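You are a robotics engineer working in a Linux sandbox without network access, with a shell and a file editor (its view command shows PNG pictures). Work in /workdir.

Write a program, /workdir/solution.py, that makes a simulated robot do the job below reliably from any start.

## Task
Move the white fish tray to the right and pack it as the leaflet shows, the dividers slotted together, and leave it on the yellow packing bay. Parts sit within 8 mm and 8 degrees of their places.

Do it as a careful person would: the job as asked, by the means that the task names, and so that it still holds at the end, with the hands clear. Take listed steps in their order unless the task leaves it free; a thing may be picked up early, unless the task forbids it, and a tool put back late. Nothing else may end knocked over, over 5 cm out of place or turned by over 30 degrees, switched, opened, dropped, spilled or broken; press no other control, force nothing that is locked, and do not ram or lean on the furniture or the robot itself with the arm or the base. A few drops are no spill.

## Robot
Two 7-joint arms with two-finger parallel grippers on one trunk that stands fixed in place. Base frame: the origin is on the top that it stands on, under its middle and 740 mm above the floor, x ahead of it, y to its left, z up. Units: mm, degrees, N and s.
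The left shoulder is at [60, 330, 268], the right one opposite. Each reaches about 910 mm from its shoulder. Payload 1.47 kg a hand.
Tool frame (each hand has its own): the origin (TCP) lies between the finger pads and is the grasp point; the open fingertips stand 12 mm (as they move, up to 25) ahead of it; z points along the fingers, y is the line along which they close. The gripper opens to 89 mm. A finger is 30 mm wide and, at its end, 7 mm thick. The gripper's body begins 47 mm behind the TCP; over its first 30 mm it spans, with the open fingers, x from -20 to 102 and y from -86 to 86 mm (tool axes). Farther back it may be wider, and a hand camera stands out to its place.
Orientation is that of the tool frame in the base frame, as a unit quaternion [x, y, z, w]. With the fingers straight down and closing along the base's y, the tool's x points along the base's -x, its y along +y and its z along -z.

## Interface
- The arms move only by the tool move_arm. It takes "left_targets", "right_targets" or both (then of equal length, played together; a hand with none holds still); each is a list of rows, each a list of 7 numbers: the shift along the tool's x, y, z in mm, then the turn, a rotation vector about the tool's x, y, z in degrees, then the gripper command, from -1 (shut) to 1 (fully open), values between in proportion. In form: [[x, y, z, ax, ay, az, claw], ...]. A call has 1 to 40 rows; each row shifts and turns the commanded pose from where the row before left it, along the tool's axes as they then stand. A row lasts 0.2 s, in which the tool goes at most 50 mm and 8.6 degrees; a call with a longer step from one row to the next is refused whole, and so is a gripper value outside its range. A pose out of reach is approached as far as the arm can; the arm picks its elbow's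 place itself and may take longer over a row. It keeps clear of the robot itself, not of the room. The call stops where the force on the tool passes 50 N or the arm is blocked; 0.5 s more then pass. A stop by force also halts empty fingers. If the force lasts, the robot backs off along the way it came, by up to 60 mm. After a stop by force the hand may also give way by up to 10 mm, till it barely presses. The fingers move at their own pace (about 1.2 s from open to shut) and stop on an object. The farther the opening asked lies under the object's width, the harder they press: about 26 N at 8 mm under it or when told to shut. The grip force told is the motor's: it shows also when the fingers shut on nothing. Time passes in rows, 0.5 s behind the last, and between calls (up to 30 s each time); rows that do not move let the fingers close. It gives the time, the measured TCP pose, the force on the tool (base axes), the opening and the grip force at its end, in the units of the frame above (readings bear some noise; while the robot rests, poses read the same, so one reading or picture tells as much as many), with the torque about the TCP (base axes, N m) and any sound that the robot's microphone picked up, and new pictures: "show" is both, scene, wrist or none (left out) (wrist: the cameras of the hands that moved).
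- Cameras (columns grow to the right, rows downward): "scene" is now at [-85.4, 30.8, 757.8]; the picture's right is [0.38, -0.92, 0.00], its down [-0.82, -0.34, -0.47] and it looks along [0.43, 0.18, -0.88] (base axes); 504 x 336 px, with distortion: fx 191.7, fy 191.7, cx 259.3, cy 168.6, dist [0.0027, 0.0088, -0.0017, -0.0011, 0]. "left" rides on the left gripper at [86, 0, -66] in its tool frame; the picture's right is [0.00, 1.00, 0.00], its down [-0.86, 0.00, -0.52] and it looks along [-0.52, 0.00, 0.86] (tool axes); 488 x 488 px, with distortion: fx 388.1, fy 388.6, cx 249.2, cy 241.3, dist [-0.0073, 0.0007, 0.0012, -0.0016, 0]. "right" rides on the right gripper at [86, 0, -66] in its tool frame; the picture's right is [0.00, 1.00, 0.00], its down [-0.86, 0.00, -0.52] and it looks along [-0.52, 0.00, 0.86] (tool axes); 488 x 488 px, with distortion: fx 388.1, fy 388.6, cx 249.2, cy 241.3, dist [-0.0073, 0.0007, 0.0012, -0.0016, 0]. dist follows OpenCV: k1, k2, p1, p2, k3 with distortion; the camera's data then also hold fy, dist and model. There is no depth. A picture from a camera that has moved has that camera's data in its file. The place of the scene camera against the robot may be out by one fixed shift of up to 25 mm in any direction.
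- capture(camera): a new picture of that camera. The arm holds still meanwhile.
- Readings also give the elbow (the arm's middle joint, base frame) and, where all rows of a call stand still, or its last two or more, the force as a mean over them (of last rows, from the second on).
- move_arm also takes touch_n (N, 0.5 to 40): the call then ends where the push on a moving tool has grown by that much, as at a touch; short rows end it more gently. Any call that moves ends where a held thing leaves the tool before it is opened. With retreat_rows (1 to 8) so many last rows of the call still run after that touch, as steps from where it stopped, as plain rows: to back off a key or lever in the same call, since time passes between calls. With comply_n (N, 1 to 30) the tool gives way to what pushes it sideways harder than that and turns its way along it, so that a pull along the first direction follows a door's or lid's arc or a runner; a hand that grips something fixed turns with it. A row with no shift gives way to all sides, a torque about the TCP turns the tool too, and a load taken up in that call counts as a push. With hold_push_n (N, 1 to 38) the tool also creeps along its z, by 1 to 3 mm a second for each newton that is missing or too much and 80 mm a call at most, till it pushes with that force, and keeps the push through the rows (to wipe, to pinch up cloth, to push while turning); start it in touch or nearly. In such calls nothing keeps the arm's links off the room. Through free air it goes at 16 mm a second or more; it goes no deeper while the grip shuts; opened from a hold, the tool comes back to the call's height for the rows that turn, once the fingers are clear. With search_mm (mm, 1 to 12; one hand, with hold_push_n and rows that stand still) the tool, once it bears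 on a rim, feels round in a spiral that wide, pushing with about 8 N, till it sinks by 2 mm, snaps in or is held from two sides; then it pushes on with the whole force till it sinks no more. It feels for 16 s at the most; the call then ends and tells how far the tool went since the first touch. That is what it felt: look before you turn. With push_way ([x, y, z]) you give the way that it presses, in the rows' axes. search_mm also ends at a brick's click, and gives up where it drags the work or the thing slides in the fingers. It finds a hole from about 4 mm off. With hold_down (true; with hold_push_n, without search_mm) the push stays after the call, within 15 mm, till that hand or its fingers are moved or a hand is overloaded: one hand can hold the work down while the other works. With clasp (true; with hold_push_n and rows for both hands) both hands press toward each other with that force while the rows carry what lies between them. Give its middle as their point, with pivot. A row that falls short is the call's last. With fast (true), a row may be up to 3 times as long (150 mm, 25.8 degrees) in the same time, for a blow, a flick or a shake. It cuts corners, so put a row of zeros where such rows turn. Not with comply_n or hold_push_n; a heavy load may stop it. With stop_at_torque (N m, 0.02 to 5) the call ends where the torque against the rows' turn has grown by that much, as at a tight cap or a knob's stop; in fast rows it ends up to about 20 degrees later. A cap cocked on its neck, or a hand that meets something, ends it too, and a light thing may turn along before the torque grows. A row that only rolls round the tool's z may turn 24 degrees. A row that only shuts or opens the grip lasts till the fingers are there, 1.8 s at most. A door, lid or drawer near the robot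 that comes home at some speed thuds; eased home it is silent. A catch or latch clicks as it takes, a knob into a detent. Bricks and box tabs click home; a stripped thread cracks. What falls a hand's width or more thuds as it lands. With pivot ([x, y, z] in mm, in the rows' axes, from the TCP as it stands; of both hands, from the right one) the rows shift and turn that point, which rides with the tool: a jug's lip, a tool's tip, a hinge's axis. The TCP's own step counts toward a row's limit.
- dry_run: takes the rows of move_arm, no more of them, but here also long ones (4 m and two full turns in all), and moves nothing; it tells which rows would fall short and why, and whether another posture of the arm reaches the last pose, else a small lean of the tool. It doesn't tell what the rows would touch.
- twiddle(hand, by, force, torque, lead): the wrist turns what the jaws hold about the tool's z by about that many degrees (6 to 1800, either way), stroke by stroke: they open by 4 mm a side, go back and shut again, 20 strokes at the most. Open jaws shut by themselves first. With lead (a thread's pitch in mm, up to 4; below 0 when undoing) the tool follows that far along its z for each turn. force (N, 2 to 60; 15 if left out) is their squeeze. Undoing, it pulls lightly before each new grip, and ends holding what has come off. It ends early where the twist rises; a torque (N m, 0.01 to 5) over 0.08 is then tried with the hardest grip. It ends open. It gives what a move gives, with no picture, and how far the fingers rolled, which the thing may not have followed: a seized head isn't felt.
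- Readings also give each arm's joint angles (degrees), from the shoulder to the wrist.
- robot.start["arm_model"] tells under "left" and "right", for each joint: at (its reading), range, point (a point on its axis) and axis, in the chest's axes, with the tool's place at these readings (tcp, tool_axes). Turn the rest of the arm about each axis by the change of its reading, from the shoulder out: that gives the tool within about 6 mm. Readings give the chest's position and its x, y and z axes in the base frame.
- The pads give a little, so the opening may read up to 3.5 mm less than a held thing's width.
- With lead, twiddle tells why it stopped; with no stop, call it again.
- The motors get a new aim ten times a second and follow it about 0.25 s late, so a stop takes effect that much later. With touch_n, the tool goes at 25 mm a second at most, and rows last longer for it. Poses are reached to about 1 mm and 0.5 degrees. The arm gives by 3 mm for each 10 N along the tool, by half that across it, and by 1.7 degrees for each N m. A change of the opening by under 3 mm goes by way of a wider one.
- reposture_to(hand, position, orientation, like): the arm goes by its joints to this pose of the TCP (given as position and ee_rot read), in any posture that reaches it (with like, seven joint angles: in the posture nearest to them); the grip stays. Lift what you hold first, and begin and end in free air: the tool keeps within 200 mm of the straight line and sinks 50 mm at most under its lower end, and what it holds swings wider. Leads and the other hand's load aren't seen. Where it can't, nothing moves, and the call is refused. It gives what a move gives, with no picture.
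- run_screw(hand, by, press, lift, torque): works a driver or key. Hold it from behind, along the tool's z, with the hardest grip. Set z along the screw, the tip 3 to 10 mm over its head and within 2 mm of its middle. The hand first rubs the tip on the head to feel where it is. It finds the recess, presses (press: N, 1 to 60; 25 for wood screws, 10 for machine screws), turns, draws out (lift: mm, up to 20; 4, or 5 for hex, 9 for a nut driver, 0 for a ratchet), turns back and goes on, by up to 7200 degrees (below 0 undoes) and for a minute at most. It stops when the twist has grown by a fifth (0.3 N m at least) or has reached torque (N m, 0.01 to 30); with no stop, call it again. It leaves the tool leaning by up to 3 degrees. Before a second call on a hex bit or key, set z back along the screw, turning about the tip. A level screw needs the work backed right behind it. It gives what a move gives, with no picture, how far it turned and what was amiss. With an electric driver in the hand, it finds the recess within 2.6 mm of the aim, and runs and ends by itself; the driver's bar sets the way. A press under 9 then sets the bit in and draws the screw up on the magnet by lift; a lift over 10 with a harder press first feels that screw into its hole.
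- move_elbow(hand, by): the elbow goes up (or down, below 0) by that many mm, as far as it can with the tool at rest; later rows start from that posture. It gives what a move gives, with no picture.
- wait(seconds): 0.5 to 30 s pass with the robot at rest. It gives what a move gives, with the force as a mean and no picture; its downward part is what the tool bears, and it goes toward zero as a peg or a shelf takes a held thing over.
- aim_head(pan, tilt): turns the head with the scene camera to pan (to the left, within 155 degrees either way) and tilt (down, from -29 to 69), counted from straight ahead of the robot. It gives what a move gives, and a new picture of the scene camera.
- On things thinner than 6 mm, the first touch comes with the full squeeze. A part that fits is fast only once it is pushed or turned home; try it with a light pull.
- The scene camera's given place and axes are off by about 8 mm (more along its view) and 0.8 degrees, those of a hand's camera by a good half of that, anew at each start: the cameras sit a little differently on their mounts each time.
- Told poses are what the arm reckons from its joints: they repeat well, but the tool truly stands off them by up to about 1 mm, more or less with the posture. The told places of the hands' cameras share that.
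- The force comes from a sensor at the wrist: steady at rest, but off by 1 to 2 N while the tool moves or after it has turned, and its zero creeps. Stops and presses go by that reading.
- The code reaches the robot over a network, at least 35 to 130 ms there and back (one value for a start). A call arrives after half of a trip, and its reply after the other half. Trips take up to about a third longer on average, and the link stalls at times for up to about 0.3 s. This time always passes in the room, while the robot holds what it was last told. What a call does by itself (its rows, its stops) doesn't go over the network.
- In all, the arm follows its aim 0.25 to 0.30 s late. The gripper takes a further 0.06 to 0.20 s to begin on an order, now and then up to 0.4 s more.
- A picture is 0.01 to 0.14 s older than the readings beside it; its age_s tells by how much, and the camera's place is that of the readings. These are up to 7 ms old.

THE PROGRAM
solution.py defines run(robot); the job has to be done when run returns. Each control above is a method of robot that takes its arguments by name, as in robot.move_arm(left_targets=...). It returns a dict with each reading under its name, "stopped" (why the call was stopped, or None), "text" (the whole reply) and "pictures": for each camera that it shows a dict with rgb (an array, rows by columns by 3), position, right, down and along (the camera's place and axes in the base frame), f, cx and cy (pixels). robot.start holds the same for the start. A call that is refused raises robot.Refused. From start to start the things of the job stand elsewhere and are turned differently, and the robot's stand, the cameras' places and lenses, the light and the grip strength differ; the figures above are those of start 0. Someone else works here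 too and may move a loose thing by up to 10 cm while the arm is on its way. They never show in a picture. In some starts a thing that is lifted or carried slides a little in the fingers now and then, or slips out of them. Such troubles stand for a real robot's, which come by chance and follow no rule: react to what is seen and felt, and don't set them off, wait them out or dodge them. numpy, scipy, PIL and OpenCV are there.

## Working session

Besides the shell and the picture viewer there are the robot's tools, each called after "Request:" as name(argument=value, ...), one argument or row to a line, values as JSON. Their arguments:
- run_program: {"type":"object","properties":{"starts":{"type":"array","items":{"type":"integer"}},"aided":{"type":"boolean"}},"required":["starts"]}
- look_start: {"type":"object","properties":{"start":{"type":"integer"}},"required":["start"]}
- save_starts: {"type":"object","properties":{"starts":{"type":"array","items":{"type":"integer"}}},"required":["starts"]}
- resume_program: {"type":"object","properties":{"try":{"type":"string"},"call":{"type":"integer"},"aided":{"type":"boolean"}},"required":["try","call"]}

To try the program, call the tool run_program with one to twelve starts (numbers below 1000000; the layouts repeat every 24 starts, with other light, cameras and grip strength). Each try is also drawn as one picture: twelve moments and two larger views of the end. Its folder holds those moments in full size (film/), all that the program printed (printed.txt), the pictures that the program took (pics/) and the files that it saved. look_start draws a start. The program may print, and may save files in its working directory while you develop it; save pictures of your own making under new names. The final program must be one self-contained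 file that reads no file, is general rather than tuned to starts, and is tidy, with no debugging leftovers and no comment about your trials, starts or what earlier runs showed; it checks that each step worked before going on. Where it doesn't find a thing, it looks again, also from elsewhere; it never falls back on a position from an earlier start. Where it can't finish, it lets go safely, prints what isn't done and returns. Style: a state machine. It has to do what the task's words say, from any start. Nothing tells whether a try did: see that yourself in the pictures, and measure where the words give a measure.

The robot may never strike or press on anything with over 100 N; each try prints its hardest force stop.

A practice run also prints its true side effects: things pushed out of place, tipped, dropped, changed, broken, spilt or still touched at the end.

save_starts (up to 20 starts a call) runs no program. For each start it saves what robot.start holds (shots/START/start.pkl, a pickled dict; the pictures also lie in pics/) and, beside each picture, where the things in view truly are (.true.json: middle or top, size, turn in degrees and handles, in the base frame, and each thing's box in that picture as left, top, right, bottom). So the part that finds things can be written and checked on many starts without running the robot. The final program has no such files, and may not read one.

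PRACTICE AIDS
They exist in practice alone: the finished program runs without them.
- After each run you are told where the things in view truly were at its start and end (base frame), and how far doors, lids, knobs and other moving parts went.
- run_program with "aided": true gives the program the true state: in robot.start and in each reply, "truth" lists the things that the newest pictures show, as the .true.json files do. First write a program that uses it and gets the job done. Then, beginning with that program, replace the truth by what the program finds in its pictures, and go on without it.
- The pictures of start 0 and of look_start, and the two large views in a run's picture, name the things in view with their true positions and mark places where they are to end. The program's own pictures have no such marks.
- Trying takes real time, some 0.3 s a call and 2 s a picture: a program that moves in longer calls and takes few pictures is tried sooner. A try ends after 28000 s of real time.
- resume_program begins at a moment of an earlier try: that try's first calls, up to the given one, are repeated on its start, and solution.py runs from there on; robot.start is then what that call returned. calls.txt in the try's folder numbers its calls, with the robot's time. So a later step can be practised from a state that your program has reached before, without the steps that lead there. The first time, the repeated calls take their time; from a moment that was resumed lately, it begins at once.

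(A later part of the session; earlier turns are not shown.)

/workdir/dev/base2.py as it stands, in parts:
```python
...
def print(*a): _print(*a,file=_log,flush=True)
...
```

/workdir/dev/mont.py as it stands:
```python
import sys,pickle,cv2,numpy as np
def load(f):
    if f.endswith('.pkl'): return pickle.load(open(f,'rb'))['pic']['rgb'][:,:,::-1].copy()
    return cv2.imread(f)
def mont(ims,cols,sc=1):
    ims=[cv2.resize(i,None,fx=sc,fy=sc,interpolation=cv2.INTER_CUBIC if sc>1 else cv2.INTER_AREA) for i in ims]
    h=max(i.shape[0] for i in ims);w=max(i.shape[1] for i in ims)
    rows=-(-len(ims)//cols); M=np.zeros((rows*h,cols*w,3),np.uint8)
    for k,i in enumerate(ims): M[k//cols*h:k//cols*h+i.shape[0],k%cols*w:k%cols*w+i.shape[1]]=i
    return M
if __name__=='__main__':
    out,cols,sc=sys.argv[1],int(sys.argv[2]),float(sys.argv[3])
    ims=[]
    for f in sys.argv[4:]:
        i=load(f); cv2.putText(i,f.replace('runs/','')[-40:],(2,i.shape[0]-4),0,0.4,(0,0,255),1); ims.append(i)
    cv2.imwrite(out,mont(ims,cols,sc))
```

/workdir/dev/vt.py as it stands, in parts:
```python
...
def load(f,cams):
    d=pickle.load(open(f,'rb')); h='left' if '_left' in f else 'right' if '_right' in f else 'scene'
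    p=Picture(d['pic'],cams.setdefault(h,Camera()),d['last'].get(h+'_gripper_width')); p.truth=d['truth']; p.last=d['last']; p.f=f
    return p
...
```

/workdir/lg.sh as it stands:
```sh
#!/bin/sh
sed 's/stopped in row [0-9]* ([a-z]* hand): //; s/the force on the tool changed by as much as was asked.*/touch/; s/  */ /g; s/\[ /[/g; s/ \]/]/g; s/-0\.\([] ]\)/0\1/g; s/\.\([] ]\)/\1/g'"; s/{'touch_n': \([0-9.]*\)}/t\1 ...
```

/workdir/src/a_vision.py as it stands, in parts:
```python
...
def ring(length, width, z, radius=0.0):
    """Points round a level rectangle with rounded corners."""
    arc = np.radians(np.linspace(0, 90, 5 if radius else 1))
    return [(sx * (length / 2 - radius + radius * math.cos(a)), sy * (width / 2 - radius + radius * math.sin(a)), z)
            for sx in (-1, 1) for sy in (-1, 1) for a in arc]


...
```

Request:
run_program(
  starts=[0,1,2,3,4,7,9,10,12,13,15,16],
  aided=true,
)

```text
start 0: the program ran to its end; ended at 737 s after 416 calls; force stops 0; side effects: none; picture: runs/019_start0/film.png
truly, at the start (base frame, mm): yellow packing bay top [315.0, 275.0, 0.0], turned 90.0 degrees; white fish tray middle [318.0, -71.0, 55.0], turned -171.0 degrees; long divider middle [336.0, 452.0, 35.0], turned -177.0 degrees; short divider middle [335.0, 505.0, 41.0], turned -180.0 degrees; short divider middle [335.0, 539.0, 41.0], turned -180.0 degrees; salmon portion middle [475.0, 602.0, 15.0], turned 172.0 degrees; cod portion middle [322.0, 745.0, 15.0], turned -171.0 degrees; small ice pack middle [459.0, 733.0, 12.0], turned 160.0 degrees; cod portion middle [340.0, 609.0, 15.0], turned -168.0 degrees
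truly, at the end (base frame, mm): yellow packing bay top [315.0, 275.0, 0.0], turned 90.0 degrees; white fish tray middle [342.0, 277.0, 55.0], turned 180.0 degrees; long divider middle [345.0, 280.0, 56.0], turned -179.0 degrees; short divider middle [403.0, 280.0, 56.0], turned -89.0 degrees; short divider middle [317.0, 224.0, 62.0], turned -167.0 degrees; salmon portion middle [475.0, 602.0, 15.0], turned 172.0 degrees; cod portion middle [322.0, 745.0, 15.0], turned -171.0 degrees; small ice pack middle [459.0, 733.0, 12.0], turned 160.0 degrees; salmon portion middle [177.0, 612.0, 15.0], turned -178.0 degrees; cod portion middle [340.0, 609.0, 15.0], turned -168.0 degrees; small ice pack middle [184.0, 740.0, 12.0], turned -176.0 degrees
slot_in: the held thing left the tool (forced)
search_table: no short divider is to be seen
search_table: no short divider is to be seen
search_table: no short divider is to be seen
search_table: no short divider is to be seen
search_table: no short divider is to be seen
search_table: no short divider is to be seen
search_table: no short divider is to be seen
Not done: part 3 (short divider) is not in its place
Not done: part 4 (ice pack) is not in its place
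Not done: part 5 (ice pack) is not in its place
Not done: part 6 (salmon portion) is not in its place
Not done: part 7 (salmon portion) is not in its place
Not done: part 8 (cod portion) is not in its place
Not done: part 9 (cod portion) is not in its place

start 1: the program ran to its end; ended at 849 s after 460 calls; force stops 0; side effects: none; picture: runs/019_start1/film.png
truly, at the start (base frame, mm): yellow packing bay top [315.0, 275.0, 0.0], turned 90.0 degrees; white fish tray middle [288.0, -43.0, 55.0], turned -164.0 degrees; long divider middle [335.0, 471.0, 41.0], turned -180.0 degrees; short divider middle [335.0, 505.0, 41.0], turned -180.0 degrees; short divider middle [335.0, 539.0, 41.0], turned -180.0 degrees; salmon portion middle [451.0, 602.0, 15.0], turned 175.0 degrees; cod portion middle [337.0, 719.0, 15.0], turned 175.0 degrees; small ice pack middle [461.0, 693.0, 12.0], turned 174.0 degrees; salmon portion middle [189.0, 593.0, 15.0], turned -169.0 degrees; cod portion middle [317.0, 635.0, 15.0], turned 177.0 degrees; small ice pack middle [212.0, 726.0, 12.0], turned -175.0 degrees; leaflet middle [1.0, 631.0, 133.0], turned 88.0 degrees
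truly, at the end (base frame, mm): yellow packing bay top [315.0, 275.0, 0.0], turned 90.0 degrees; white fish tray middle [343.0, 277.0, 55.0], turned -180.0 degrees; long divider middle [342.0, 278.0, 56.0], turned 179.0 degrees; short divider middle [401.0, 277.0, 59.0], turned 90.0 degrees; short divider middle [289.0, 222.0, 23.0], turned -170.0 degrees; salmon portion middle [451.0, 602.0, 15.0], turned 175.0 degrees; cod portion middle [337.0, 719.0, 15.0], turned 175.0 degrees; small ice pack middle [461.0, 693.0, 12.0], turned 174.0 degrees; salmon portion middle [189.0, 593.0, 15.0], turned -169.0 degrees; cod portion middle [317.0, 635.0, 15.0], turned 177.0 degrees; small ice pack middle [212.0, 726.0, 12.0], turned -175.0 degrees
slot_in: the held thing left the tool (forced)
search_table: no short divider is to be seen
search_table: no short divider is to be seen
search_table: no short divider is to be seen
search_table: no short divider is to be seen
search_table: no short divider is to be seen
search_table: no short divider is to be seen
Not done: part 3 (short divider) is not in its place
Not done: part 4 (ice pack) is not in its place
Not done: part 5 (ice pack) is not in its place
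Not done: part 6 (salmon portion) is not in its place
Not done: part 7 (salmon portion) is not in its place
Not done: part 8 (cod portion) is not in its place
Not done: part 9 (cod portion) is not in its place

start 2: the program ran to its end; ended at 895 s after 507 calls; force stops 0; side effects: none; picture: runs/019_start2/film.png
truly, at the start (base frame, mm): yellow packing bay top [365.0, 225.0, 0.0], turned 90.0 degrees; white fish tray middle [290.0, -37.0, 55.0], turned 163.0 degrees; long divider middle [380.0, 395.0, 35.0], turned -179.0 degrees; short divider middle [385.0, 455.0, 41.0], turned -180.0 degrees; short divider middle [385.0, 489.0, 41.0], turned -180.0 degrees; salmon portion middle [533.0, 555.0, 15.0], turned -178.0 degrees; cod portion middle [374.0, 650.0, 15.0], turned 179.0 degrees; small ice pack middle [508.0, 693.0, 12.0], turned 162.0 degrees; salmon portion middle [254.0, 562.0, 15.0], turned -175.0 degrees; cod portion middle [381.0, 563.0, 15.0], turned 177.0 degrees; small ice pack middle [257.0, 685.0, 12.0], turned 178.0 degrees; leaflet middle [69.0, 607.0, 133.0], turned 86.0 degrees
truly, at the end (base frame, mm): yellow packing bay top [365.0, 225.0, 0.0], turned 90.0 degrees; white fish tray middle [366.0, 226.0, 55.0], turned -180.0 degrees; long divider middle [366.0, 226.0, 56.0], turned 178.0 degrees; short divider middle [425.0, 224.0, 59.0], turned -90.0 degrees; short divider middle [312.0, 171.0, 23.0], turned -171.0 degrees; salmon portion middle [533.0, 555.0, 15.0], turned -178.0 degrees; cod portion middle [374.0, 650.0, 15.0], turned 179.0 degrees; small ice pack middle [508.0, 693.0, 12.0], turned 162.0 degrees; salmon portion middle [254.0, 562.0, 15.0], turned -175.0 degrees; cod portion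 middle [381.0, 563.0, 15.0], turned 177.0 degrees; small ice pack middle [257.0, 685.0, 12.0], turned 178.0 degrees
slot_in: the held thing left the tool (forced)
search_table: no short divider is to be seen
search_table: no short divider is to be seen
search_table: no short divider is to be seen
search_table: no short divider is to be seen
search_table: no short divider is to be seen
search_table: no short divider is to be seen
search_table: no short divider is to be seen
search_table: no short divider is to be seen
search_table: no short divider is to be seen
search_table: no short divider is to be seen
Not done: part 3 (short divider) is not in its place
Not done: part 4 (ice pack) is not in its place
Not done: part 5 (ice pack) is not in its place
Not done: part 6 (salmon portion) is not in its place
Not done: part 7 (salmon portion) is not in its place
Not done: part 8 (cod portion) is not in its place
Not done: part 9 (cod portion) is not in its place

start 3: the program ran to its end; ended at 705 s after 403 calls; force stops 0; side effects: none; picture: runs/019_start3/film.png
truly, at the start (base frame, mm): yellow packing bay top [315.0, 275.0, 0.0], turned 90.0 degrees; white fish tray middle [301.0, 62.0, 55.0], turned -168.0 degrees; long divider middle [335.0, 471.0, 41.0], turned -180.0 degrees; short divider middle [335.0, 505.0, 41.0], turned -180.0 degrees; short divider middle [335.0, 539.0, 41.0], turned -180.0 degrees; salmon portion middle [485.0, 612.0, 15.0], turned 168.0 degrees; cod portion middle [334.0, 737.0, 15.0], turned 167.0 degrees; small ice pack middle [481.0, 705.0, 12.0], turned 178.0 degrees; salmon portion middle [188.0, 606.0, 15.0], turned 173.0 degrees; cod portion middle [317.0, 606.0, 15.0], turned -179.0 degrees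; small ice pack middle [203.0, 714.0, 12.0], turned -143.0 degrees; leaflet middle [1.0, 665.0, 133.0], turned 96.0 degrees
truly, at the end (base frame, mm): yellow packing bay top [315.0, 275.0, 0.0], turned 90.0 degrees; white fish tray middle [340.0, 274.0, 55.0], turned 179.0 degrees; long divider middle [344.0, 277.0, 56.0], turned 180.0 degrees; short divider middle [402.0, 277.0, 56.0], turned -90.0 degrees; short divider middle [281.0, 224.0, 23.0], turned -173.0 degrees; salmon portion middle [485.0, 612.0, 15.0], turned 168.0 degrees; cod portion middle [334.0, 737.0, 15.0], turned 167.0 degrees; small ice pack middle [481.0, 705.0, 12.0], turned 178.0 degrees; salmon portion middle [188.0, 606.0, 15.0], turned 173.0 degrees; cod portion middle [317.0, 606.0, 15.0], turned -179.0 degrees; small ice pack middle [203.0, 714.0, 12.0], turned -143.0 degrees
slot_in: the held thing left the tool (forced)
search_table: no short divider is to be seen
search_table: no short divider is to be seen
search_table: no short divider is to be seen
search_table: no short divider is to be seen
search_table: no short divider is to be seen
search_table: no short divider is to be seen
search_table: no short divider is to be seen
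Not done: part 3 (short divider) is not in its place
Not done: part 4 (ice pack) is not in its place
Not done: part 5 (ice pack) is not in its place
Not done: part 6 (salmon portion) is not in its place
Not done: part 7 (salmon portion) is not in its place
Not done: part 8 (cod portion) is not in its place
Not done: part 9 (cod portion) is not in its place

start 4: the program ran to its end; ended at 978 s after 514 calls; force stops 0; side effects: none; picture: runs/019_start4/film.png
truly, at the start (base frame, mm): yellow packing bay top [315.0, 275.0, 0.0], turned 90.0 degrees; white fish tray middle [335.0, 68.0, 55.0], turned 178.0 degrees; long divider middle [341.0, 452.0, 35.0], turned -179.0 degrees; short divider middle [335.0, 505.0, 41.0], turned -180.0 degrees; short divider middle [335.0, 539.0, 41.0], turned -180.0 degrees; salmon portion middle [460.0, 605.0, 15.0], turned 177.0 degrees; cod portion middle [339.0, 735.0, 15.0], turned -167.0 degrees; small ice pack middle [481.0, 724.0, 12.0], turned 159.0 degrees; salmon portion middle [191.0, 609.0, 15.0], turned -179.0 degrees; cod portion middle [325.0, 625.0, 15.0], turned -177.0 degrees; small ice pack middle [195.0, 719.0, 12.0], turned -160.0 degrees; leaflet middle [2.0, 664.0, 133.0], turned 97.0 degrees
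truly, at the end (base frame, mm): yellow packing bay top [315.0, 275.0, 0.0], turned 90.0 degrees; white fish tray middle [343.0, 276.0, 55.0], turned -180.0 degrees; long divider middle [342.0, 280.0, 56.0], turned 179.0 degrees; short divider middle [400.0, 279.0, 56.0], turned -90.0 degrees; short divider middle [346.0, -33.0, 2.0], turned 180.0 degrees; salmon portion middle [460.0, 605.0, 15.0], turned 177.0 degrees; cod portion middle [339.0, 735.0, 15.0], turned -167.0 degrees; small ice pack middle [481.0, 724.0, 12.0], turned 159.0 degrees; salmon portion middle [191.0, 609.0, 15.0], turned -179.0 degrees; cod portion middle [325.0, 625.0, 15.0], turned -177.0 degrees; small ice pack middle [195.0, 719.0, 12.0], turned -160.0 degrees
slot_in: the held thing left the tool (forced)
pick: the left arm does not reach its goal
Not done: part 3 (short divider) is not in its place
Not done: part 4 (ice pack) is not in its place
Not done: part 5 (ice pack) is not in its place
Not done: part 6 (salmon portion) is not in its place
Not done: part 7 (salmon portion) is not in its place
Not done: part 8 (cod portion) is not in its place
Not done: part 9 (cod portion) is not in its place

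start 7: the program ran to its end; ended at 1684 s after 939 calls; force stops 0; side effects: none; picture: runs/019_start7/film.png
truly, at the start (base frame, mm): yellow packing bay top [365.0, 275.0, 0.0], turned 90.0 degrees; white fish tray middle [289.0, 11.0, 55.0], turned 165.0 degrees; long divider middle [385.0, 471.0, 41.0], turned -180.0 degrees; short divider middle [385.0, 505.0, 41.0], turned -180.0 degrees; short divider middle [385.0, 539.0, 41.0], turned -180.0 degrees; salmon portion middle [525.0, 617.0, 15.0], turned 177.0 degrees; cod portion middle [377.0, 738.0, 15.0], turned 150.0 degrees; small ice pack middle [532.0, 721.0, 12.0], turned -178.0 degrees; salmon portion middle [256.0, 612.0, 15.0], turned 175.0 degrees; cod portion middle [406.0, 614.0, 15.0], turned -176.0 degrees; small ice pack middle [238.0, 701.0, 12.0], turned -167.0 degrees; leaflet middle [56.0, 628.0, 133.0], turned 92.0 degrees
truly, at the end (base frame, mm): yellow packing bay top [365.0, 275.0, 0.0], turned 90.0 degrees; white fish tray middle [366.0, 277.0, 55.0], turned 180.0 degrees; long divider middle [364.0, -156.0, 35.0], turned -180.0 degrees; short divider middle [368.0, -111.0, 35.0], turned 0.0 degrees; short divider middle [324.0, 317.0, 23.0], turned 180.0 degrees; salmon portion middle [525.0, 617.0, 15.0], turned 177.0 degrees; cod portion middle [377.0, 738.0, 15.0], turned 150.0 degrees; small ice pack middle [532.0, 721.0, 12.0], turned -178.0 degrees; salmon portion middle [256.0, 612.0, 15.0], turned 175.0 degrees; cod portion middle [406.0, 614.0, 15.0], turned -176.0 degrees; small ice pack middle [238.0, 701.0, 12.0], turned -167.0 degrees
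slot_in: the held thing left the tool (forced)
search_table: no short divider is to be seen
search_table: no short divider is to be seen
set_aside: stopped in row 1 (left hand): the held thing left the tool; the commanded pose is now the measured one
slot_in: the short divider does not go home
search_table: no short divider is to be seen
search_table: no short divider is to be seen
Not done: part 1 (long divider) is not in its place
Not done: part 2 (short divider) is not in its place
Not done: part 3 (short divider) is not in its place
Not done: part 4 (ice pack) is not in its place
Not done: part 5 (ice pack) is not in its place
Not done: part 6 (salmon portion) is not in its place
Not done: part 7 (salmon portion) is not in its place
Not done: part 8 (cod portion) is not in its place
Not done: part 9 (cod portion) is not in its place

start 9: the program ran to its end; ended at 482 s after 271 calls; force stops 0; side effects: none; picture: runs/019_start9/film.png
truly, at the start (base frame, mm): yellow packing bay top [365.0, 275.0, 0.0], turned 90.0 degrees; white fish tray middle [306.0, -11.0, 55.0], turned -161.0 degrees; long divider middle [377.0, 454.0, 35.0], turned -180.0 degrees; short divider middle [385.0, 505.0, 41.0], turned -180.0 degrees; short divider middle [385.0, 539.0, 41.0], turned -180.0 degrees; salmon portion middle [499.0, 591.0, 15.0], turned 171.0 degrees; cod portion middle [387.0, 711.0, 15.0], turned 177.0 degrees; small ice pack middle [525.0, 692.0, 12.0], turned -163.0 degrees; salmon portion middle [260.0, 611.0, 15.0], turned 176.0 degrees; cod portion middle [380.0, 610.0, 15.0], turned -177.0 degrees; small ice pack middle [254.0, 705.0, 12.0], turned -157.0 degrees; leaflet middle [47.0, 649.0, 133.0], turned 84.0 degrees
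truly, at the end (base frame, mm): yellow packing bay top [365.0, 275.0, 0.0], turned 90.0 degrees; white fish tray middle [365.0, 278.0, 55.0], turned 180.0 degrees; long divider middle [363.0, 281.0, 56.0], turned 179.0 degrees; short divider middle [422.0, 281.0, 56.0], turned -90.0 degrees; short divider middle [304.0, 282.0, 56.0], turned -90.0 degrees; salmon portion middle [499.0, 591.0, 15.0], turned 171.0 degrees; cod portion middle [387.0, 711.0, 15.0], turned 177.0 degrees; small ice pack middle [525.0, 692.0, 12.0], turned -163.0 degrees; salmon portion middle [260.0, 611.0, 15.0], turned 176.0 degrees; cod portion middle [380.0, 610.0, 15.0], turned -177.0 degrees; small ice pack middle [254.0, 705.0, 12.0], turned -157.0 degrees
slot_in: the held thing left the tool (forced)
Not done: part 4 (ice pack) is not in its place
Not done: part 5 (ice pack) is not in its place
Not done: part 6 (salmon portion) is not in its place
Not done: part 7 (salmon portion) is not in its place
Not done: part 8 (cod portion) is not in its place
Not done: part 9 (cod portion) is not in its place

start 10: the program ran to its end; ended at 1201 s after 627 calls; force stops 2, the hardest at 50 N; side effects: none; picture: runs/019_start10/film.png
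truly, at the start (base frame, mm): yellow packing bay top [365.0, 275.0, 0.0], turned 90.0 degrees; white fish tray middle [332.0, 53.0, 55.0], turned -164.0 degrees; long divider middle [380.0, 450.0, 35.0], turned 176.0 degrees; short divider middle [385.0, 505.0, 41.0], turned -180.0 degrees; short divider middle [385.0, 539.0, 41.0], turned -180.0 degrees; salmon portion middle [517.0, 596.0, 15.0], turned 168.0 degrees; cod portion middle [374.0, 697.0, 15.0], turned -173.0 degrees; small ice pack middle [525.0, 715.0, 12.0], turned 161.0 degrees; salmon portion middle [259.0, 600.0, 15.0], turned -172.0 degrees; cod portion middle [383.0, 613.0, 15.0], turned -180.0 degrees; small ice pack middle [250.0, 695.0, 12.0], turned -177.0 degrees; leaflet middle [84.0, 658.0, 133.0], turned 91.0 degrees
truly, at the end (base frame, mm): yellow packing bay top [365.0, 275.0, 0.0], turned 90.0 degrees; white fish tray middle [366.0, 275.0, 55.0], turned 180.0 degrees; long divider middle [365.0, -157.0, 35.0], turned 180.0 degrees; short divider middle [368.0, -66.0, 35.0], turned 180.0 degrees; short divider middle [367.0, 250.0, 23.0], turned -178.0 degrees; salmon portion middle [517.0, 596.0, 15.0], turned 168.0 degrees; cod portion middle [374.0, 697.0, 15.0], turned -173.0 degrees; small ice pack middle [525.0, 715.0, 12.0], turned 161.0 degrees; salmon portion middle [259.0, 600.0, 15.0], turned -172.0 degrees; cod portion middle [383.0, 613.0, 15.0], turned -180.0 degrees; small ice pack middle [250.0, 695.0, 12.0], turned -177.0 degrees
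slot_in: the held thing left the tool (forced)
search_table: no short divider is to be seen
search_table: no short divider is to be seen
search_table: no short divider is to be seen
pick: stopped in row 17 (left hand): the force on the tool passed its limit at 50 N (the readings are from after the stop); the commanded pose is now the measured one
pick: stopped in row 17 (left hand): the force on the tool passed its limit at 50 N (the readings are from after the stop); the commanded pose is now the measured one
Not done: part 1 (long divider) is not in its place
Not done: part 2 (short divider) is not in its place
Not done: part 3 (short divider) is not in its place
Not done: part 4 (ice pack) is not in its place
Not done: part 5 (ice pack) is not in its place
Not done: part 6 (salmon portion) is not in its place
Not done: part 7 (salmon portion) is not in its place
Not done: part 8 (cod portion) is not in its place
Not done: part 9 (cod portion) is not in its place

start 12: the program ran to its end; ended at 1427 s after 796 calls; force stops 0; side effects: none; picture: runs/019_start12/film.png
truly, at the start (base frame, mm): yellow packing bay top [315.0, 275.0, 0.0], turned 90.0 degrees; white fish tray middle [293.0, -19.0, 55.0], turned -169.0 degrees; long divider middle [335.0, 471.0, 41.0], turned -180.0 degrees; short divider middle [335.0, 505.0, 41.0], turned -180.0 degrees; short divider middle [335.0, 539.0, 41.0], turned -180.0 degrees; salmon portion middle [466.0, 613.0, 15.0], turned -175.0 degrees; cod portion middle [343.0, 712.0, 15.0], turned -176.0 degrees; small ice pack middle [481.0, 733.0, 12.0], turned 176.0 degrees; salmon portion middle [197.0, 598.0, 15.0], turned -172.0 degrees; cod portion middle [326.0, 625.0, 15.0], turned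 -176.0 degrees; small ice pack middle [197.0, 708.0, 12.0], turned -173.0 degrees; leaflet middle [17.0, 610.0, 133.0], turned 93.0 degrees
truly, at the end (base frame, mm): yellow packing bay top [315.0, 275.0, 0.0], turned 90.0 degrees; white fish tray middle [341.0, 277.0, 55.0], turned -180.0 degrees; long divider middle [342.0, 276.0, 56.0], turned 180.0 degrees; short divider middle [278.0, 331.0, 23.0], turned -180.0 degrees; short divider middle [400.0, 276.0, 56.0], turned 89.0 degrees; salmon portion middle [466.0, 613.0, 15.0], turned -175.0 degrees; cod portion middle [343.0, 712.0, 15.0], turned -176.0 degrees; small ice pack middle [481.0, 733.0, 12.0], turned 176.0 degrees; salmon portion middle [197.0, 598.0, 15.0], turned -172.0 degrees; cod portion middle [326.0, 625.0, 15.0], turned -176.0 degrees; small ice pack middle [197.0, 708.0, 12.0], turned -173.0 degrees
pick: stopped in row 2 (left hand): the held thing left the tool; the commanded pose is now the measured one
pick: the short divider slipped out
recover: stopped in row 2 (left hand): the held thing left the tool; the commanded pose is now the measured one
pick: stopped in row 2 (left hand): the held thing left the tool; the commanded pose is now the measured one
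slot_in: the held thing left the tool (forced)
search_table: no short divider is to be seen
search_table: no short divider is to be seen
search_table: no short divider is to be seen
search_table: no short divider is to be seen
search_table: no short divider is to be seen
pick: the short divider slipped out
recover: stopped in row 1 (left hand): the held thing left the tool; the commanded pose is now the measured one
slot_in: the short divider has slid too far in the fingers
slot_in: the short divider has slid too far in the fingers
pick: stopped in row 4 (left hand): the held thing left the tool; the commanded pose is now the measured one
pick: stopped in row 4 (left hand): the held thing left the tool; the commanded pose is now the measured one
search_table: no short divider is to be seen
search_table: no short divider is to be seen
search_table: no short divider is to be seen
Not done: part 3 (short divider) is not in its place
Not done: part 4 (ice pack) is not in its place
Not done: part 5 (ice pack) is not in its place
Not done: part 6 (salmon portion) is not in its place
Not done: part 7 (salmon portion) is not in its place
Not done: part 8 (cod portion) is not in its place
Not done: part 9 (cod portion) is not in its place

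start 13: the program ran to its end; ended at 740 s after 414 calls; force stops 0; side effects: none; picture: runs/019_start13/film.png
truly, at the start (base frame, mm): yellow packing bay top [315.0, 275.0, 0.0], turned 90.0 degrees; white fish tray middle [306.0, 72.0, 55.0], turned 178.0 degrees; long divider middle [335.0, 471.0, 41.0], turned -180.0 degrees; short divider middle [335.0, 505.0, 41.0], turned -180.0 degrees; short divider middle [335.0, 539.0, 41.0], turned -180.0 degrees; salmon portion middle [464.0, 610.0, 15.0], turned 173.0 degrees; cod portion middle [316.0, 701.0, 15.0], turned -180.0 degrees; small ice pack middle [468.0, 725.0, 12.0], turned 154.0 degrees; salmon portion middle [194.0, 608.0, 15.0], turned -168.0 degrees; cod portion middle [346.0, 602.0, 15.0], turned -179.0 degrees; small ice pack middle [200.0, 715.0, 12.0], turned -180.0 degrees; leaflet middle [-9.0, 652.0, 133.0], turned 94.0 degrees
truly, at the end (base frame, mm): yellow packing bay top [315.0, 275.0, 0.0], turned 90.0 degrees; white fish tray middle [345.0, 278.0, 55.0], turned -180.0 degrees; long divider middle [349.0, 278.0, 56.0], turned -180.0 degrees; short divider middle [407.0, 278.0, 56.0], turned -90.0 degrees; short divider middle [321.0, 223.0, 62.0], turned -168.0 degrees; salmon portion middle [464.0, 610.0, 15.0], turned 173.0 degrees; cod portion middle [316.0, 701.0, 15.0], turned -180.0 degrees; small ice pack middle [468.0, 725.0, 12.0], turned 154.0 degrees; salmon portion middle [194.0, 608.0, 15.0], turned -168.0 degrees; cod portion middle [346.0, 602.0, 15.0], turned -179.0 degrees; small ice pack middle [200.0, 715.0, 12.0], turned -180.0 degrees
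slot_in: the held thing left the tool (forced)
search_table: no short divider is to be seen
search_table: no short divider is to be seen
search_table: no short divider is to be seen
search_table: no short divider is to be seen
search_table: no short divider is to be seen
search_table: no short divider is to be seen
search_table: no short divider is to be seen
search_table: no short divider is to be seen
search_table: no short divider is to be seen
Not done: part 3 (short divider) is not in its place
Not done: part 4 (ice pack) is not in its place
Not done: part 5 (ice pack) is not in its place
Not done: part 6 (salmon portion) is not in its place
Not done: part 7 (salmon portion) is not in its place
Not done: part 8 (cod portion) is not in its place
Not done: part 9 (cod portion) is not in its place

start 15: the program ran to its end; ended at 743 s after 413 calls; force stops 0; side effects: none; picture: runs/019_start15/film.png
truly, at the start (base frame, mm): yellow packing bay top [315.0, 275.0, 0.0], turned 90.0 degrees; white fish tray middle [302.0, 22.0, 55.0], turned 178.0 degrees; long divider middle [335.0, 471.0, 41.0], turned -180.0 degrees; short divider middle [335.0, 505.0, 41.0], turned -180.0 degrees; short divider middle [335.0, 539.0, 41.0], turned -180.0 degrees; salmon portion middle [477.0, 612.0, 15.0], turned -170.0 degrees; cod portion middle [331.0, 736.0, 15.0], turned 171.0 degrees; small ice pack middle [480.0, 722.0, 12.0], turned 165.0 degrees; salmon portion middle [207.0, 612.0, 15.0], turned 178.0 degrees; cod portion middle [331.0, 629.0, 15.0], turned -179.0 degrees; small ice pack middle [211.0, 707.0, 12.0], turned 178.0 degrees; leaflet middle [12.0, 647.0, 133.0], turned 83.0 degrees
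truly, at the end (base frame, mm): yellow packing bay top [315.0, 275.0, 0.0], turned 90.0 degrees; white fish tray middle [341.0, 275.0, 55.0], turned 180.0 degrees; long divider middle [344.0, 275.0, 56.0], turned -179.0 degrees; short divider middle [402.0, 277.0, 56.0], turned -89.0 degrees; short divider middle [288.0, 210.0, 23.0], turned -179.0 degrees; salmon portion middle [477.0, 612.0, 15.0], turned -170.0 degrees; cod portion middle [331.0, 736.0, 15.0], turned 171.0 degrees; small ice pack middle [480.0, 722.0, 12.0], turned 165.0 degrees; salmon portion middle [207.0, 612.0, 15.0], turned 178.0 degrees; cod portion middle [331.0, 629.0, 15.0], turned -179.0 degrees; small ice pack middle [211.0, 707.0, 12.0], turned 178.0 degrees
slot_in: the held thing left the tool (forced)
search_table: no short divider is to be seen
search_table: no short divider is to be seen
search_table: no short divider is to be seen
search_table: no short divider is to be seen
search_table: no short divider is to be seen
search_table: no short divider is to be seen
search_table: no short divider is to be seen
search_table: no short divider is to be seen
search_table: no short divider is to be seen
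Not done: part 3 (short divider) is not in its place
Not done: part 4 (ice pack) is not in its place
Not done: part 5 (ice pack) is not in its place
Not done: part 6 (salmon portion) is not in its place
Not done: part 7 (salmon portion) is not in its place
Not done: part 8 (cod portion) is not in its place
Not done: part 9 (cod portion) is not in its place

start 16: the program ran to its end; ended at 1033 s after 574 calls; force stops 0; side effects: none; picture: runs/019_start16/film.png
truly, at the start (base frame, mm): yellow packing bay top [365.0, 275.0, 0.0], turned 90.0 degrees; white fish tray middle [318.0, -27.0, 55.0], turned 159.0 degrees; long divider middle [385.0, 471.0, 41.0], turned -180.0 degrees; short divider middle [385.0, 505.0, 41.0], turned -180.0 degrees; short divider middle [385.0, 539.0, 41.0], turned -180.0 degrees; salmon portion middle [528.0, 616.0, 15.0], turned -180.0 degrees; cod portion middle [393.0, 700.0, 15.0], turned -178.0 degrees; small ice pack middle [519.0, 726.0, 12.0], turned 174.0 degrees; salmon portion middle [229.0, 600.0, 15.0], turned -171.0 degrees; cod portion middle [376.0, 622.0, 15.0], turned -176.0 degrees; small ice pack middle [210.0, 696.0, 12.0], turned 174.0 degrees; leaflet middle [33.0, 662.0, 133.0], turned 88.0 degrees
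truly, at the end (base frame, mm): yellow packing bay top [365.0, 275.0, 0.0], turned 90.0 degrees; white fish tray middle [365.0, 278.0, 55.0], turned -180.0 degrees; long divider middle [365.0, 277.0, 56.0], turned 179.0 degrees; short divider middle [423.0, 277.0, 59.0], turned 91.0 degrees; short divider middle [315.0, 220.0, 23.0], turned -170.0 degrees; salmon portion middle [528.0, 616.0, 15.0], turned -180.0 degrees; cod portion middle [393.0, 700.0, 15.0], turned -178.0 degrees; small ice pack middle [519.0, 726.0, 12.0], turned 174.0 degrees; salmon portion middle [229.0, 600.0, 15.0], turned -171.0 degrees; cod portion middle [376.0, 622.0, 15.0], turned -176.0 degrees; small ice pack middle [210.0, 696.0, 12.0], turned 174.0 degrees
slot_in: the held thing left the tool (forced)
search_table: no short divider is to be seen
search_table: no short divider is to be seen
search_table: no short divider is to be seen
slot_in: the short divider does not go home
slot_in: the short divider does not go home
search_table: no short divider is to be seen
search_table: no short divider is to be seen
search_table: no short divider is to be seen
search_table: no short divider is to be seen
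search_table: no short divider is to be seen
Not done: part 3 (short divider) is not in its place
Not done: part 4 (ice pack) is not in its place
Not done: part 5 (ice pack) is not in its place
Not done: part 6 (salmon portion) is not in its place
Not done: part 7 (salmon portion) is not in its place
Not done: part 8 (cod portion) is not in its place
Not done: part 9 (cod portion) is not in its place
```

```bash
cd /workdir && python3 -c "
import pickle
for i in (0,1,2,13): 
    d=pickle.load(open(f'shots/{i}/start.pkl','rb')); p=d['pictures']['left']; print(p['cx'],p['f'],p['position'],d['right_position'])"
cat > dev/brief.sh <<'E'
#!/bin/sh
# states, setbacks, lying sightings and truths after the first drop
/workdir/lg.sh $1 | awk '/FORCED|left the tool/{c=1} c' | grep -E '^STATE|SETBACK|LYING|TRUE (short|long|salmon|cod|small)|Error' | sed 's/^STATE \([a-z_]*\) step \([0-9]\).*/\1\2/; s/ divider//; s/ portion//; s/; the commanded.*//; s/face tilt/ft/' | head -${2:-40} | tr '\n' ' ' | tr -s ' '; echo; echo
E
chmod +x dev/brief.sh; for s in 0 1 4 7 10; do echo == $s; dev/brief.sh 019_start$s 45; done
```

```text
249.2 388.1 [289.9 474.1 405.8] [480.8, 94.0, 231.4]
249.2 388.1 [-18.6 731.1 401.9] [463.1, 4.4, 334.9]
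249.2 388.1 [306.8 505.2 370.3] [549.6, -330.1, 216.0]
249.2 388.1 [-17.4 729.9 354.9] [389.7, 45.4, 312.1]
== 0
SETBACK the held thing left the tool (forced) recover2 inspect2 TRUE short [402 278 56 91 2] TRUE short [332 224 65 14 85] search_tray2 LYING short None find_part2 search_table2 LYING short None LYING short None LYING short None SETBACK no short is to be seen recover2 inspect2 search_tray2 LYING short None find_part2 search_table2 LYING short None LYING short None LYING short None SETBACK no short is to be seen recover2 inspect2 search_tray2 LYING short None find_part2 search_table2 LYING short None LYING short None LYING short None SETBACK no short is to be seen recover2 inspect2 search_tray2 LYING short ('[330.1 211.6 40 30.4 26.7 35.4]', 'tilt 43 turns 0 ft 43 match 0.46 cover 0.94') pick2 inspect2 TRUE short [330 224 65 14 85] search_tray2 LYING short None find_part2 search_table2 LYING short None 

== 1
SETBACK the held thing left the tool (forced) recover2 inspect2 TRUE long [342 279 56 0 2] TRUE short [323 222 64 14 86] search_tray2 LYING short ('[317.8 208.9 37.2 30.3 26.4 35.8]', 'tilt 43 turns 0 ft 43 match 0.44 cover 0.96') pick2 inspect2 TRUE long [341 279 56 0 0] search_tray2 LYING short None find_part2 search_table2 LYING short None LYING short None LYING short None SETBACK no short is to be seen recover2 inspect2 search_tray2 LYING short ('[318.7 210.8 38.8 30.2 26.1 36.7]', 'tilt 44 turns 0 ft 44 match 0.45 cover 0.96') pick2 jostle2 inspect2 TRUE long [350 279 56 0 1] TRUE short [408 279 56 91 2] TRUE short [321 222 62 14 86] search_tray2 LYING short None find_part2 search_table2 LYING short None LYING short None LYING short None SETBACK no short is to be seen recover2 inspect2 search_tray2 LYING short None find_part2 search_table2 LYING short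 None LYING short None LYING short None 

== 4
SETBACK the held thing left the tool (forced) recover2 inspect2 TRUE long [341 282 56 -1 2] TRUE short [400 281 56 90 0] TRUE short [312 247 74 36 70] search_tray2 LYING short ('[312.1 246.5 75.3 176.1 135.7 57.7]', 'tilt 112 turns 3 ft 32 match 0.80 cover 0.94') pick2 hand_over2 set_aside2 inspect2 TRUE long [342 268 56 2 0] TRUE short [401 270 56 93 0] TRUE short [341 -21 2 0 90] move_tray2 TRUE long [348 263 56 -1 0] TRUE short [407 262 56 90 0] TRUE long [342 280 56 -1 0] TRUE short [400 279 56 90 0] inspect2 find_part2 search_table2 LYING short None LYING short None LYING short ('[341.5 -36.8 -24.8 -179.9 -0.1 -31.9]', 'tilt 32 turns 0 ft 32 match 0.51 cover 1.00') pick2 inspect2 find_part2 search_table2 LYING short None LYING short None LYING short ('[341.6 -18.1 -12.3 179.8 -0.3 60.4]', 'tilt 60 turns 3 ft 30 match 0.64 cover 1.00') pick2 SETBACK the left arm does not reach its goal recover2 inspect2 find_part2 search_table2 LYING short None LYING short None LYING short ('[341.8 -18.4 -11.5 179.9 -0.2 61.2]', 'tilt 61 turns 3 ft 29 match 0.64 cover 1.00') pick2 jostle2 inspect2 

== 7
SETBACK the held thing left the tool (forced) recover2 inspect2 TRUE long [365 278 56 -1 2] TRUE short [329 244 74 33 68] search_tray2 LYING short ('[328.6 243.7 73.6 175.4 137.4 58.1]', 'tilt 113 turns 3 ft 32 match 0.84 cover 0.93') pick2 set_aside2 inspect2 TRUE long [364 279 56 -3 0] TRUE short [366 -65 35 0 0] TRUE short [301 321 23 -3 90] search_tray1 LYING short ('[300.6 325.3 3.5 174.3 -3.2 55.2]', 'tilt 55 turns 3 ft 35 match 0.54 cover 0.94') pick1 set_aside1 inspect1 TRUE long [365 -110 35 0 0] search_tray0 LYING short ('[300.1 317.4 9.6 -178.2 -4.3 -61.2]', 'tilt 61 turns 1 ft 29 match 0.51 cover 1.00') inspect0 TRUE short [334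 302 23 -1 90] move_tray0 TRUE short [316 301 23 -1 90] TRUE short [366 -65 35 0 0] TRUE short [310 318 23 -1 90] TRUE short [308 319 23 -1 90] inspect0 search_tray0 LYING short ('[308.7 339.5 -7.1 178.8 -0.7 20.1]', 'tilt 20 turns 0 ft 20 match 0.50 cover 1.00') inspect0 TRUE short [322 307 23 -2 90] move_tray0 TRUE short [366 -65 35 0 0] TRUE short [318 301 23 -1 90] TRUE short [308 317 23 -1 90] TRUE short [309 319 23 -1 90] inspect0 TRUE short [366 -65 35 0 0] search_tray0 LYING short ('[308.6 315.2 8.8 -177.8 -2.7 -61.9]', 'tilt 62 turns 1 ft 28 match 0.59 cover 1.00') inspect0 TRUE short [340 301 23 0 90] move_tray0 

== 10
SETBACK the held thing left the tool (forced) recover2 inspect2 TRUE long [364 280 56 0 2] TRUE short [423 280 56 90 0] TRUE short [332 244 74 33 70] search_tray2 LYING short None find_part2 search_table2 LYING short None LYING short None LYING short None SETBACK no short is to be seen recover2 inspect2 search_tray2 LYING short None find_part2 search_table2 LYING short None LYING short None LYING short None SETBACK no short is to be seen recover2 inspect2 search_tray2 LYING short ('[337.9 244 45.2 -119.2 -34.6 -50.5]', 'tilt 58 turns 1 ft 39 match 0.44 cover 0.83') pick2 inspect2 search_tray2 LYING short ('[331 243.1 73.4 172.6 135.2 59.2]', 'tilt 111 turns 3 ft 31 match 0.96 cover 0.94') pick2 jostle2 inspect2 TRUE long [370 283 56 -3 1] TRUE short [428 280 56 89 2] TRUE short [321 243 71 31 69] search_tray2 LYING short None find_part2 search_table2 LYING short None LYING short None LYING short None 
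```

```bash
cd /workdir && cat > dev/lyset.py <<'E'
"""collects the distinct lying scenes of some runs"""
import sys; sys.path[:0]=['/workdir/dev']
from vt import *
MOUTH=ring(342,218,110,20)
def scenes(pat):
    out=[]
    for r in sorted(glob.glob(pat)):
        seen=[]
        for st in ('search_tray','search_table'):
            fs=sorted(glob.glob(r+f'/snap*_{st}.pkl'))
            for i in range(0,len(fs)-2,3):
                d=pickle.load(open(fs[i],'rb')); pic=d['pic']; tg=pic['position']-np.array(pic['along'])*pic['position'][2]/pic['along'][2]
                ts=[t for t in d['truth'] if t.get('tilt',0)>8 and 'leaflet' not in t['name'] and np.linalg.norm(np.array(t['centre'][:2])-tg[:2])<150]
                if not ts: continue
                v=np.r_[ts[0]['centre'],ts[0]['tilt']]
                if any(abs(v-k).max()<9 for k in seen): continue
                seen.append(v); out.append((r,st,fs[i:i+3],ts[0],tg))
    return out
if __name__=='__main__':
    S=scenes(sys.argv[1]); pickle.dump(S,open('/tmp/scenes.pkl','wb')); print(len(S))
E
python3 dev/lyset.py 'runs/019_*'; ./lg.sh 019_start10 | sed 's/ j \[[^]]*\]//' | grep -B7 -m1 'passed its limit' | cut -c1-200; python3 - <<'E'
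import sys; sys.path[:0]=['/workdir/dev']
from vt import *
S=pickle.load(open('/tmp/scenes.pkl','rb'))
ims=[]
for k in (0,len(S)//2,len(S)-1):
    print(S[k][0],S[k][3]['centre'],S[k][3]['tilt'])
    ims.append(np.hstack([pickle.load(open(f,'rb'))['pic']['rgb'][:,:,::-1] for f in S[k][2]]))
cv2.imwrite('/tmp/a.png',np.vstack(ims))
E
```

```text
36
 #426 move l 10 820.5 [403 359.1 349.1 65.1 10.2 -0.1] F [-0.3 -0.1 0.8] w 88.5 0.1 
 #427 snap127_left_search_tray.pkl
 #428 repo r 0 824.0 [330.3 -420.1 329.8 0 -0.1 0.1] F [0.4 0.1 -0.2] w 88.5 0.1 
 #429 move l 16 827.9 [407.6 232.9 356.2 -45 15.1 -0.1] F [0.1 -0.1 0.6] w 88.5 0.0 
 #430 snap128_left_search_tray.pkl
 LYING short divider ('[361.8 266.3 8.8 -176 179.7 -59.3]', 'tilt 121 turns 1 face tilt 31 match 0.65 cover 1.00')
STATE pick step 0 cpu 53
 #431 move l 17 833.4 [396.4 291.2 53.6 3.6 0.6 -27.8] F [-0.2 -0.6 2.4] w 84.0 0.2 STOP the force on the tool passed its limit at 50 N (the readings are from after the stop); the commanded pose is no
runs/019_start0 [332.0, 224.0, 65.0] 85
runs/019_start15 [314.0, 209.0, 61.0] 89
runs/019_start9 [365.0, -65.0, 35.0] 180
```

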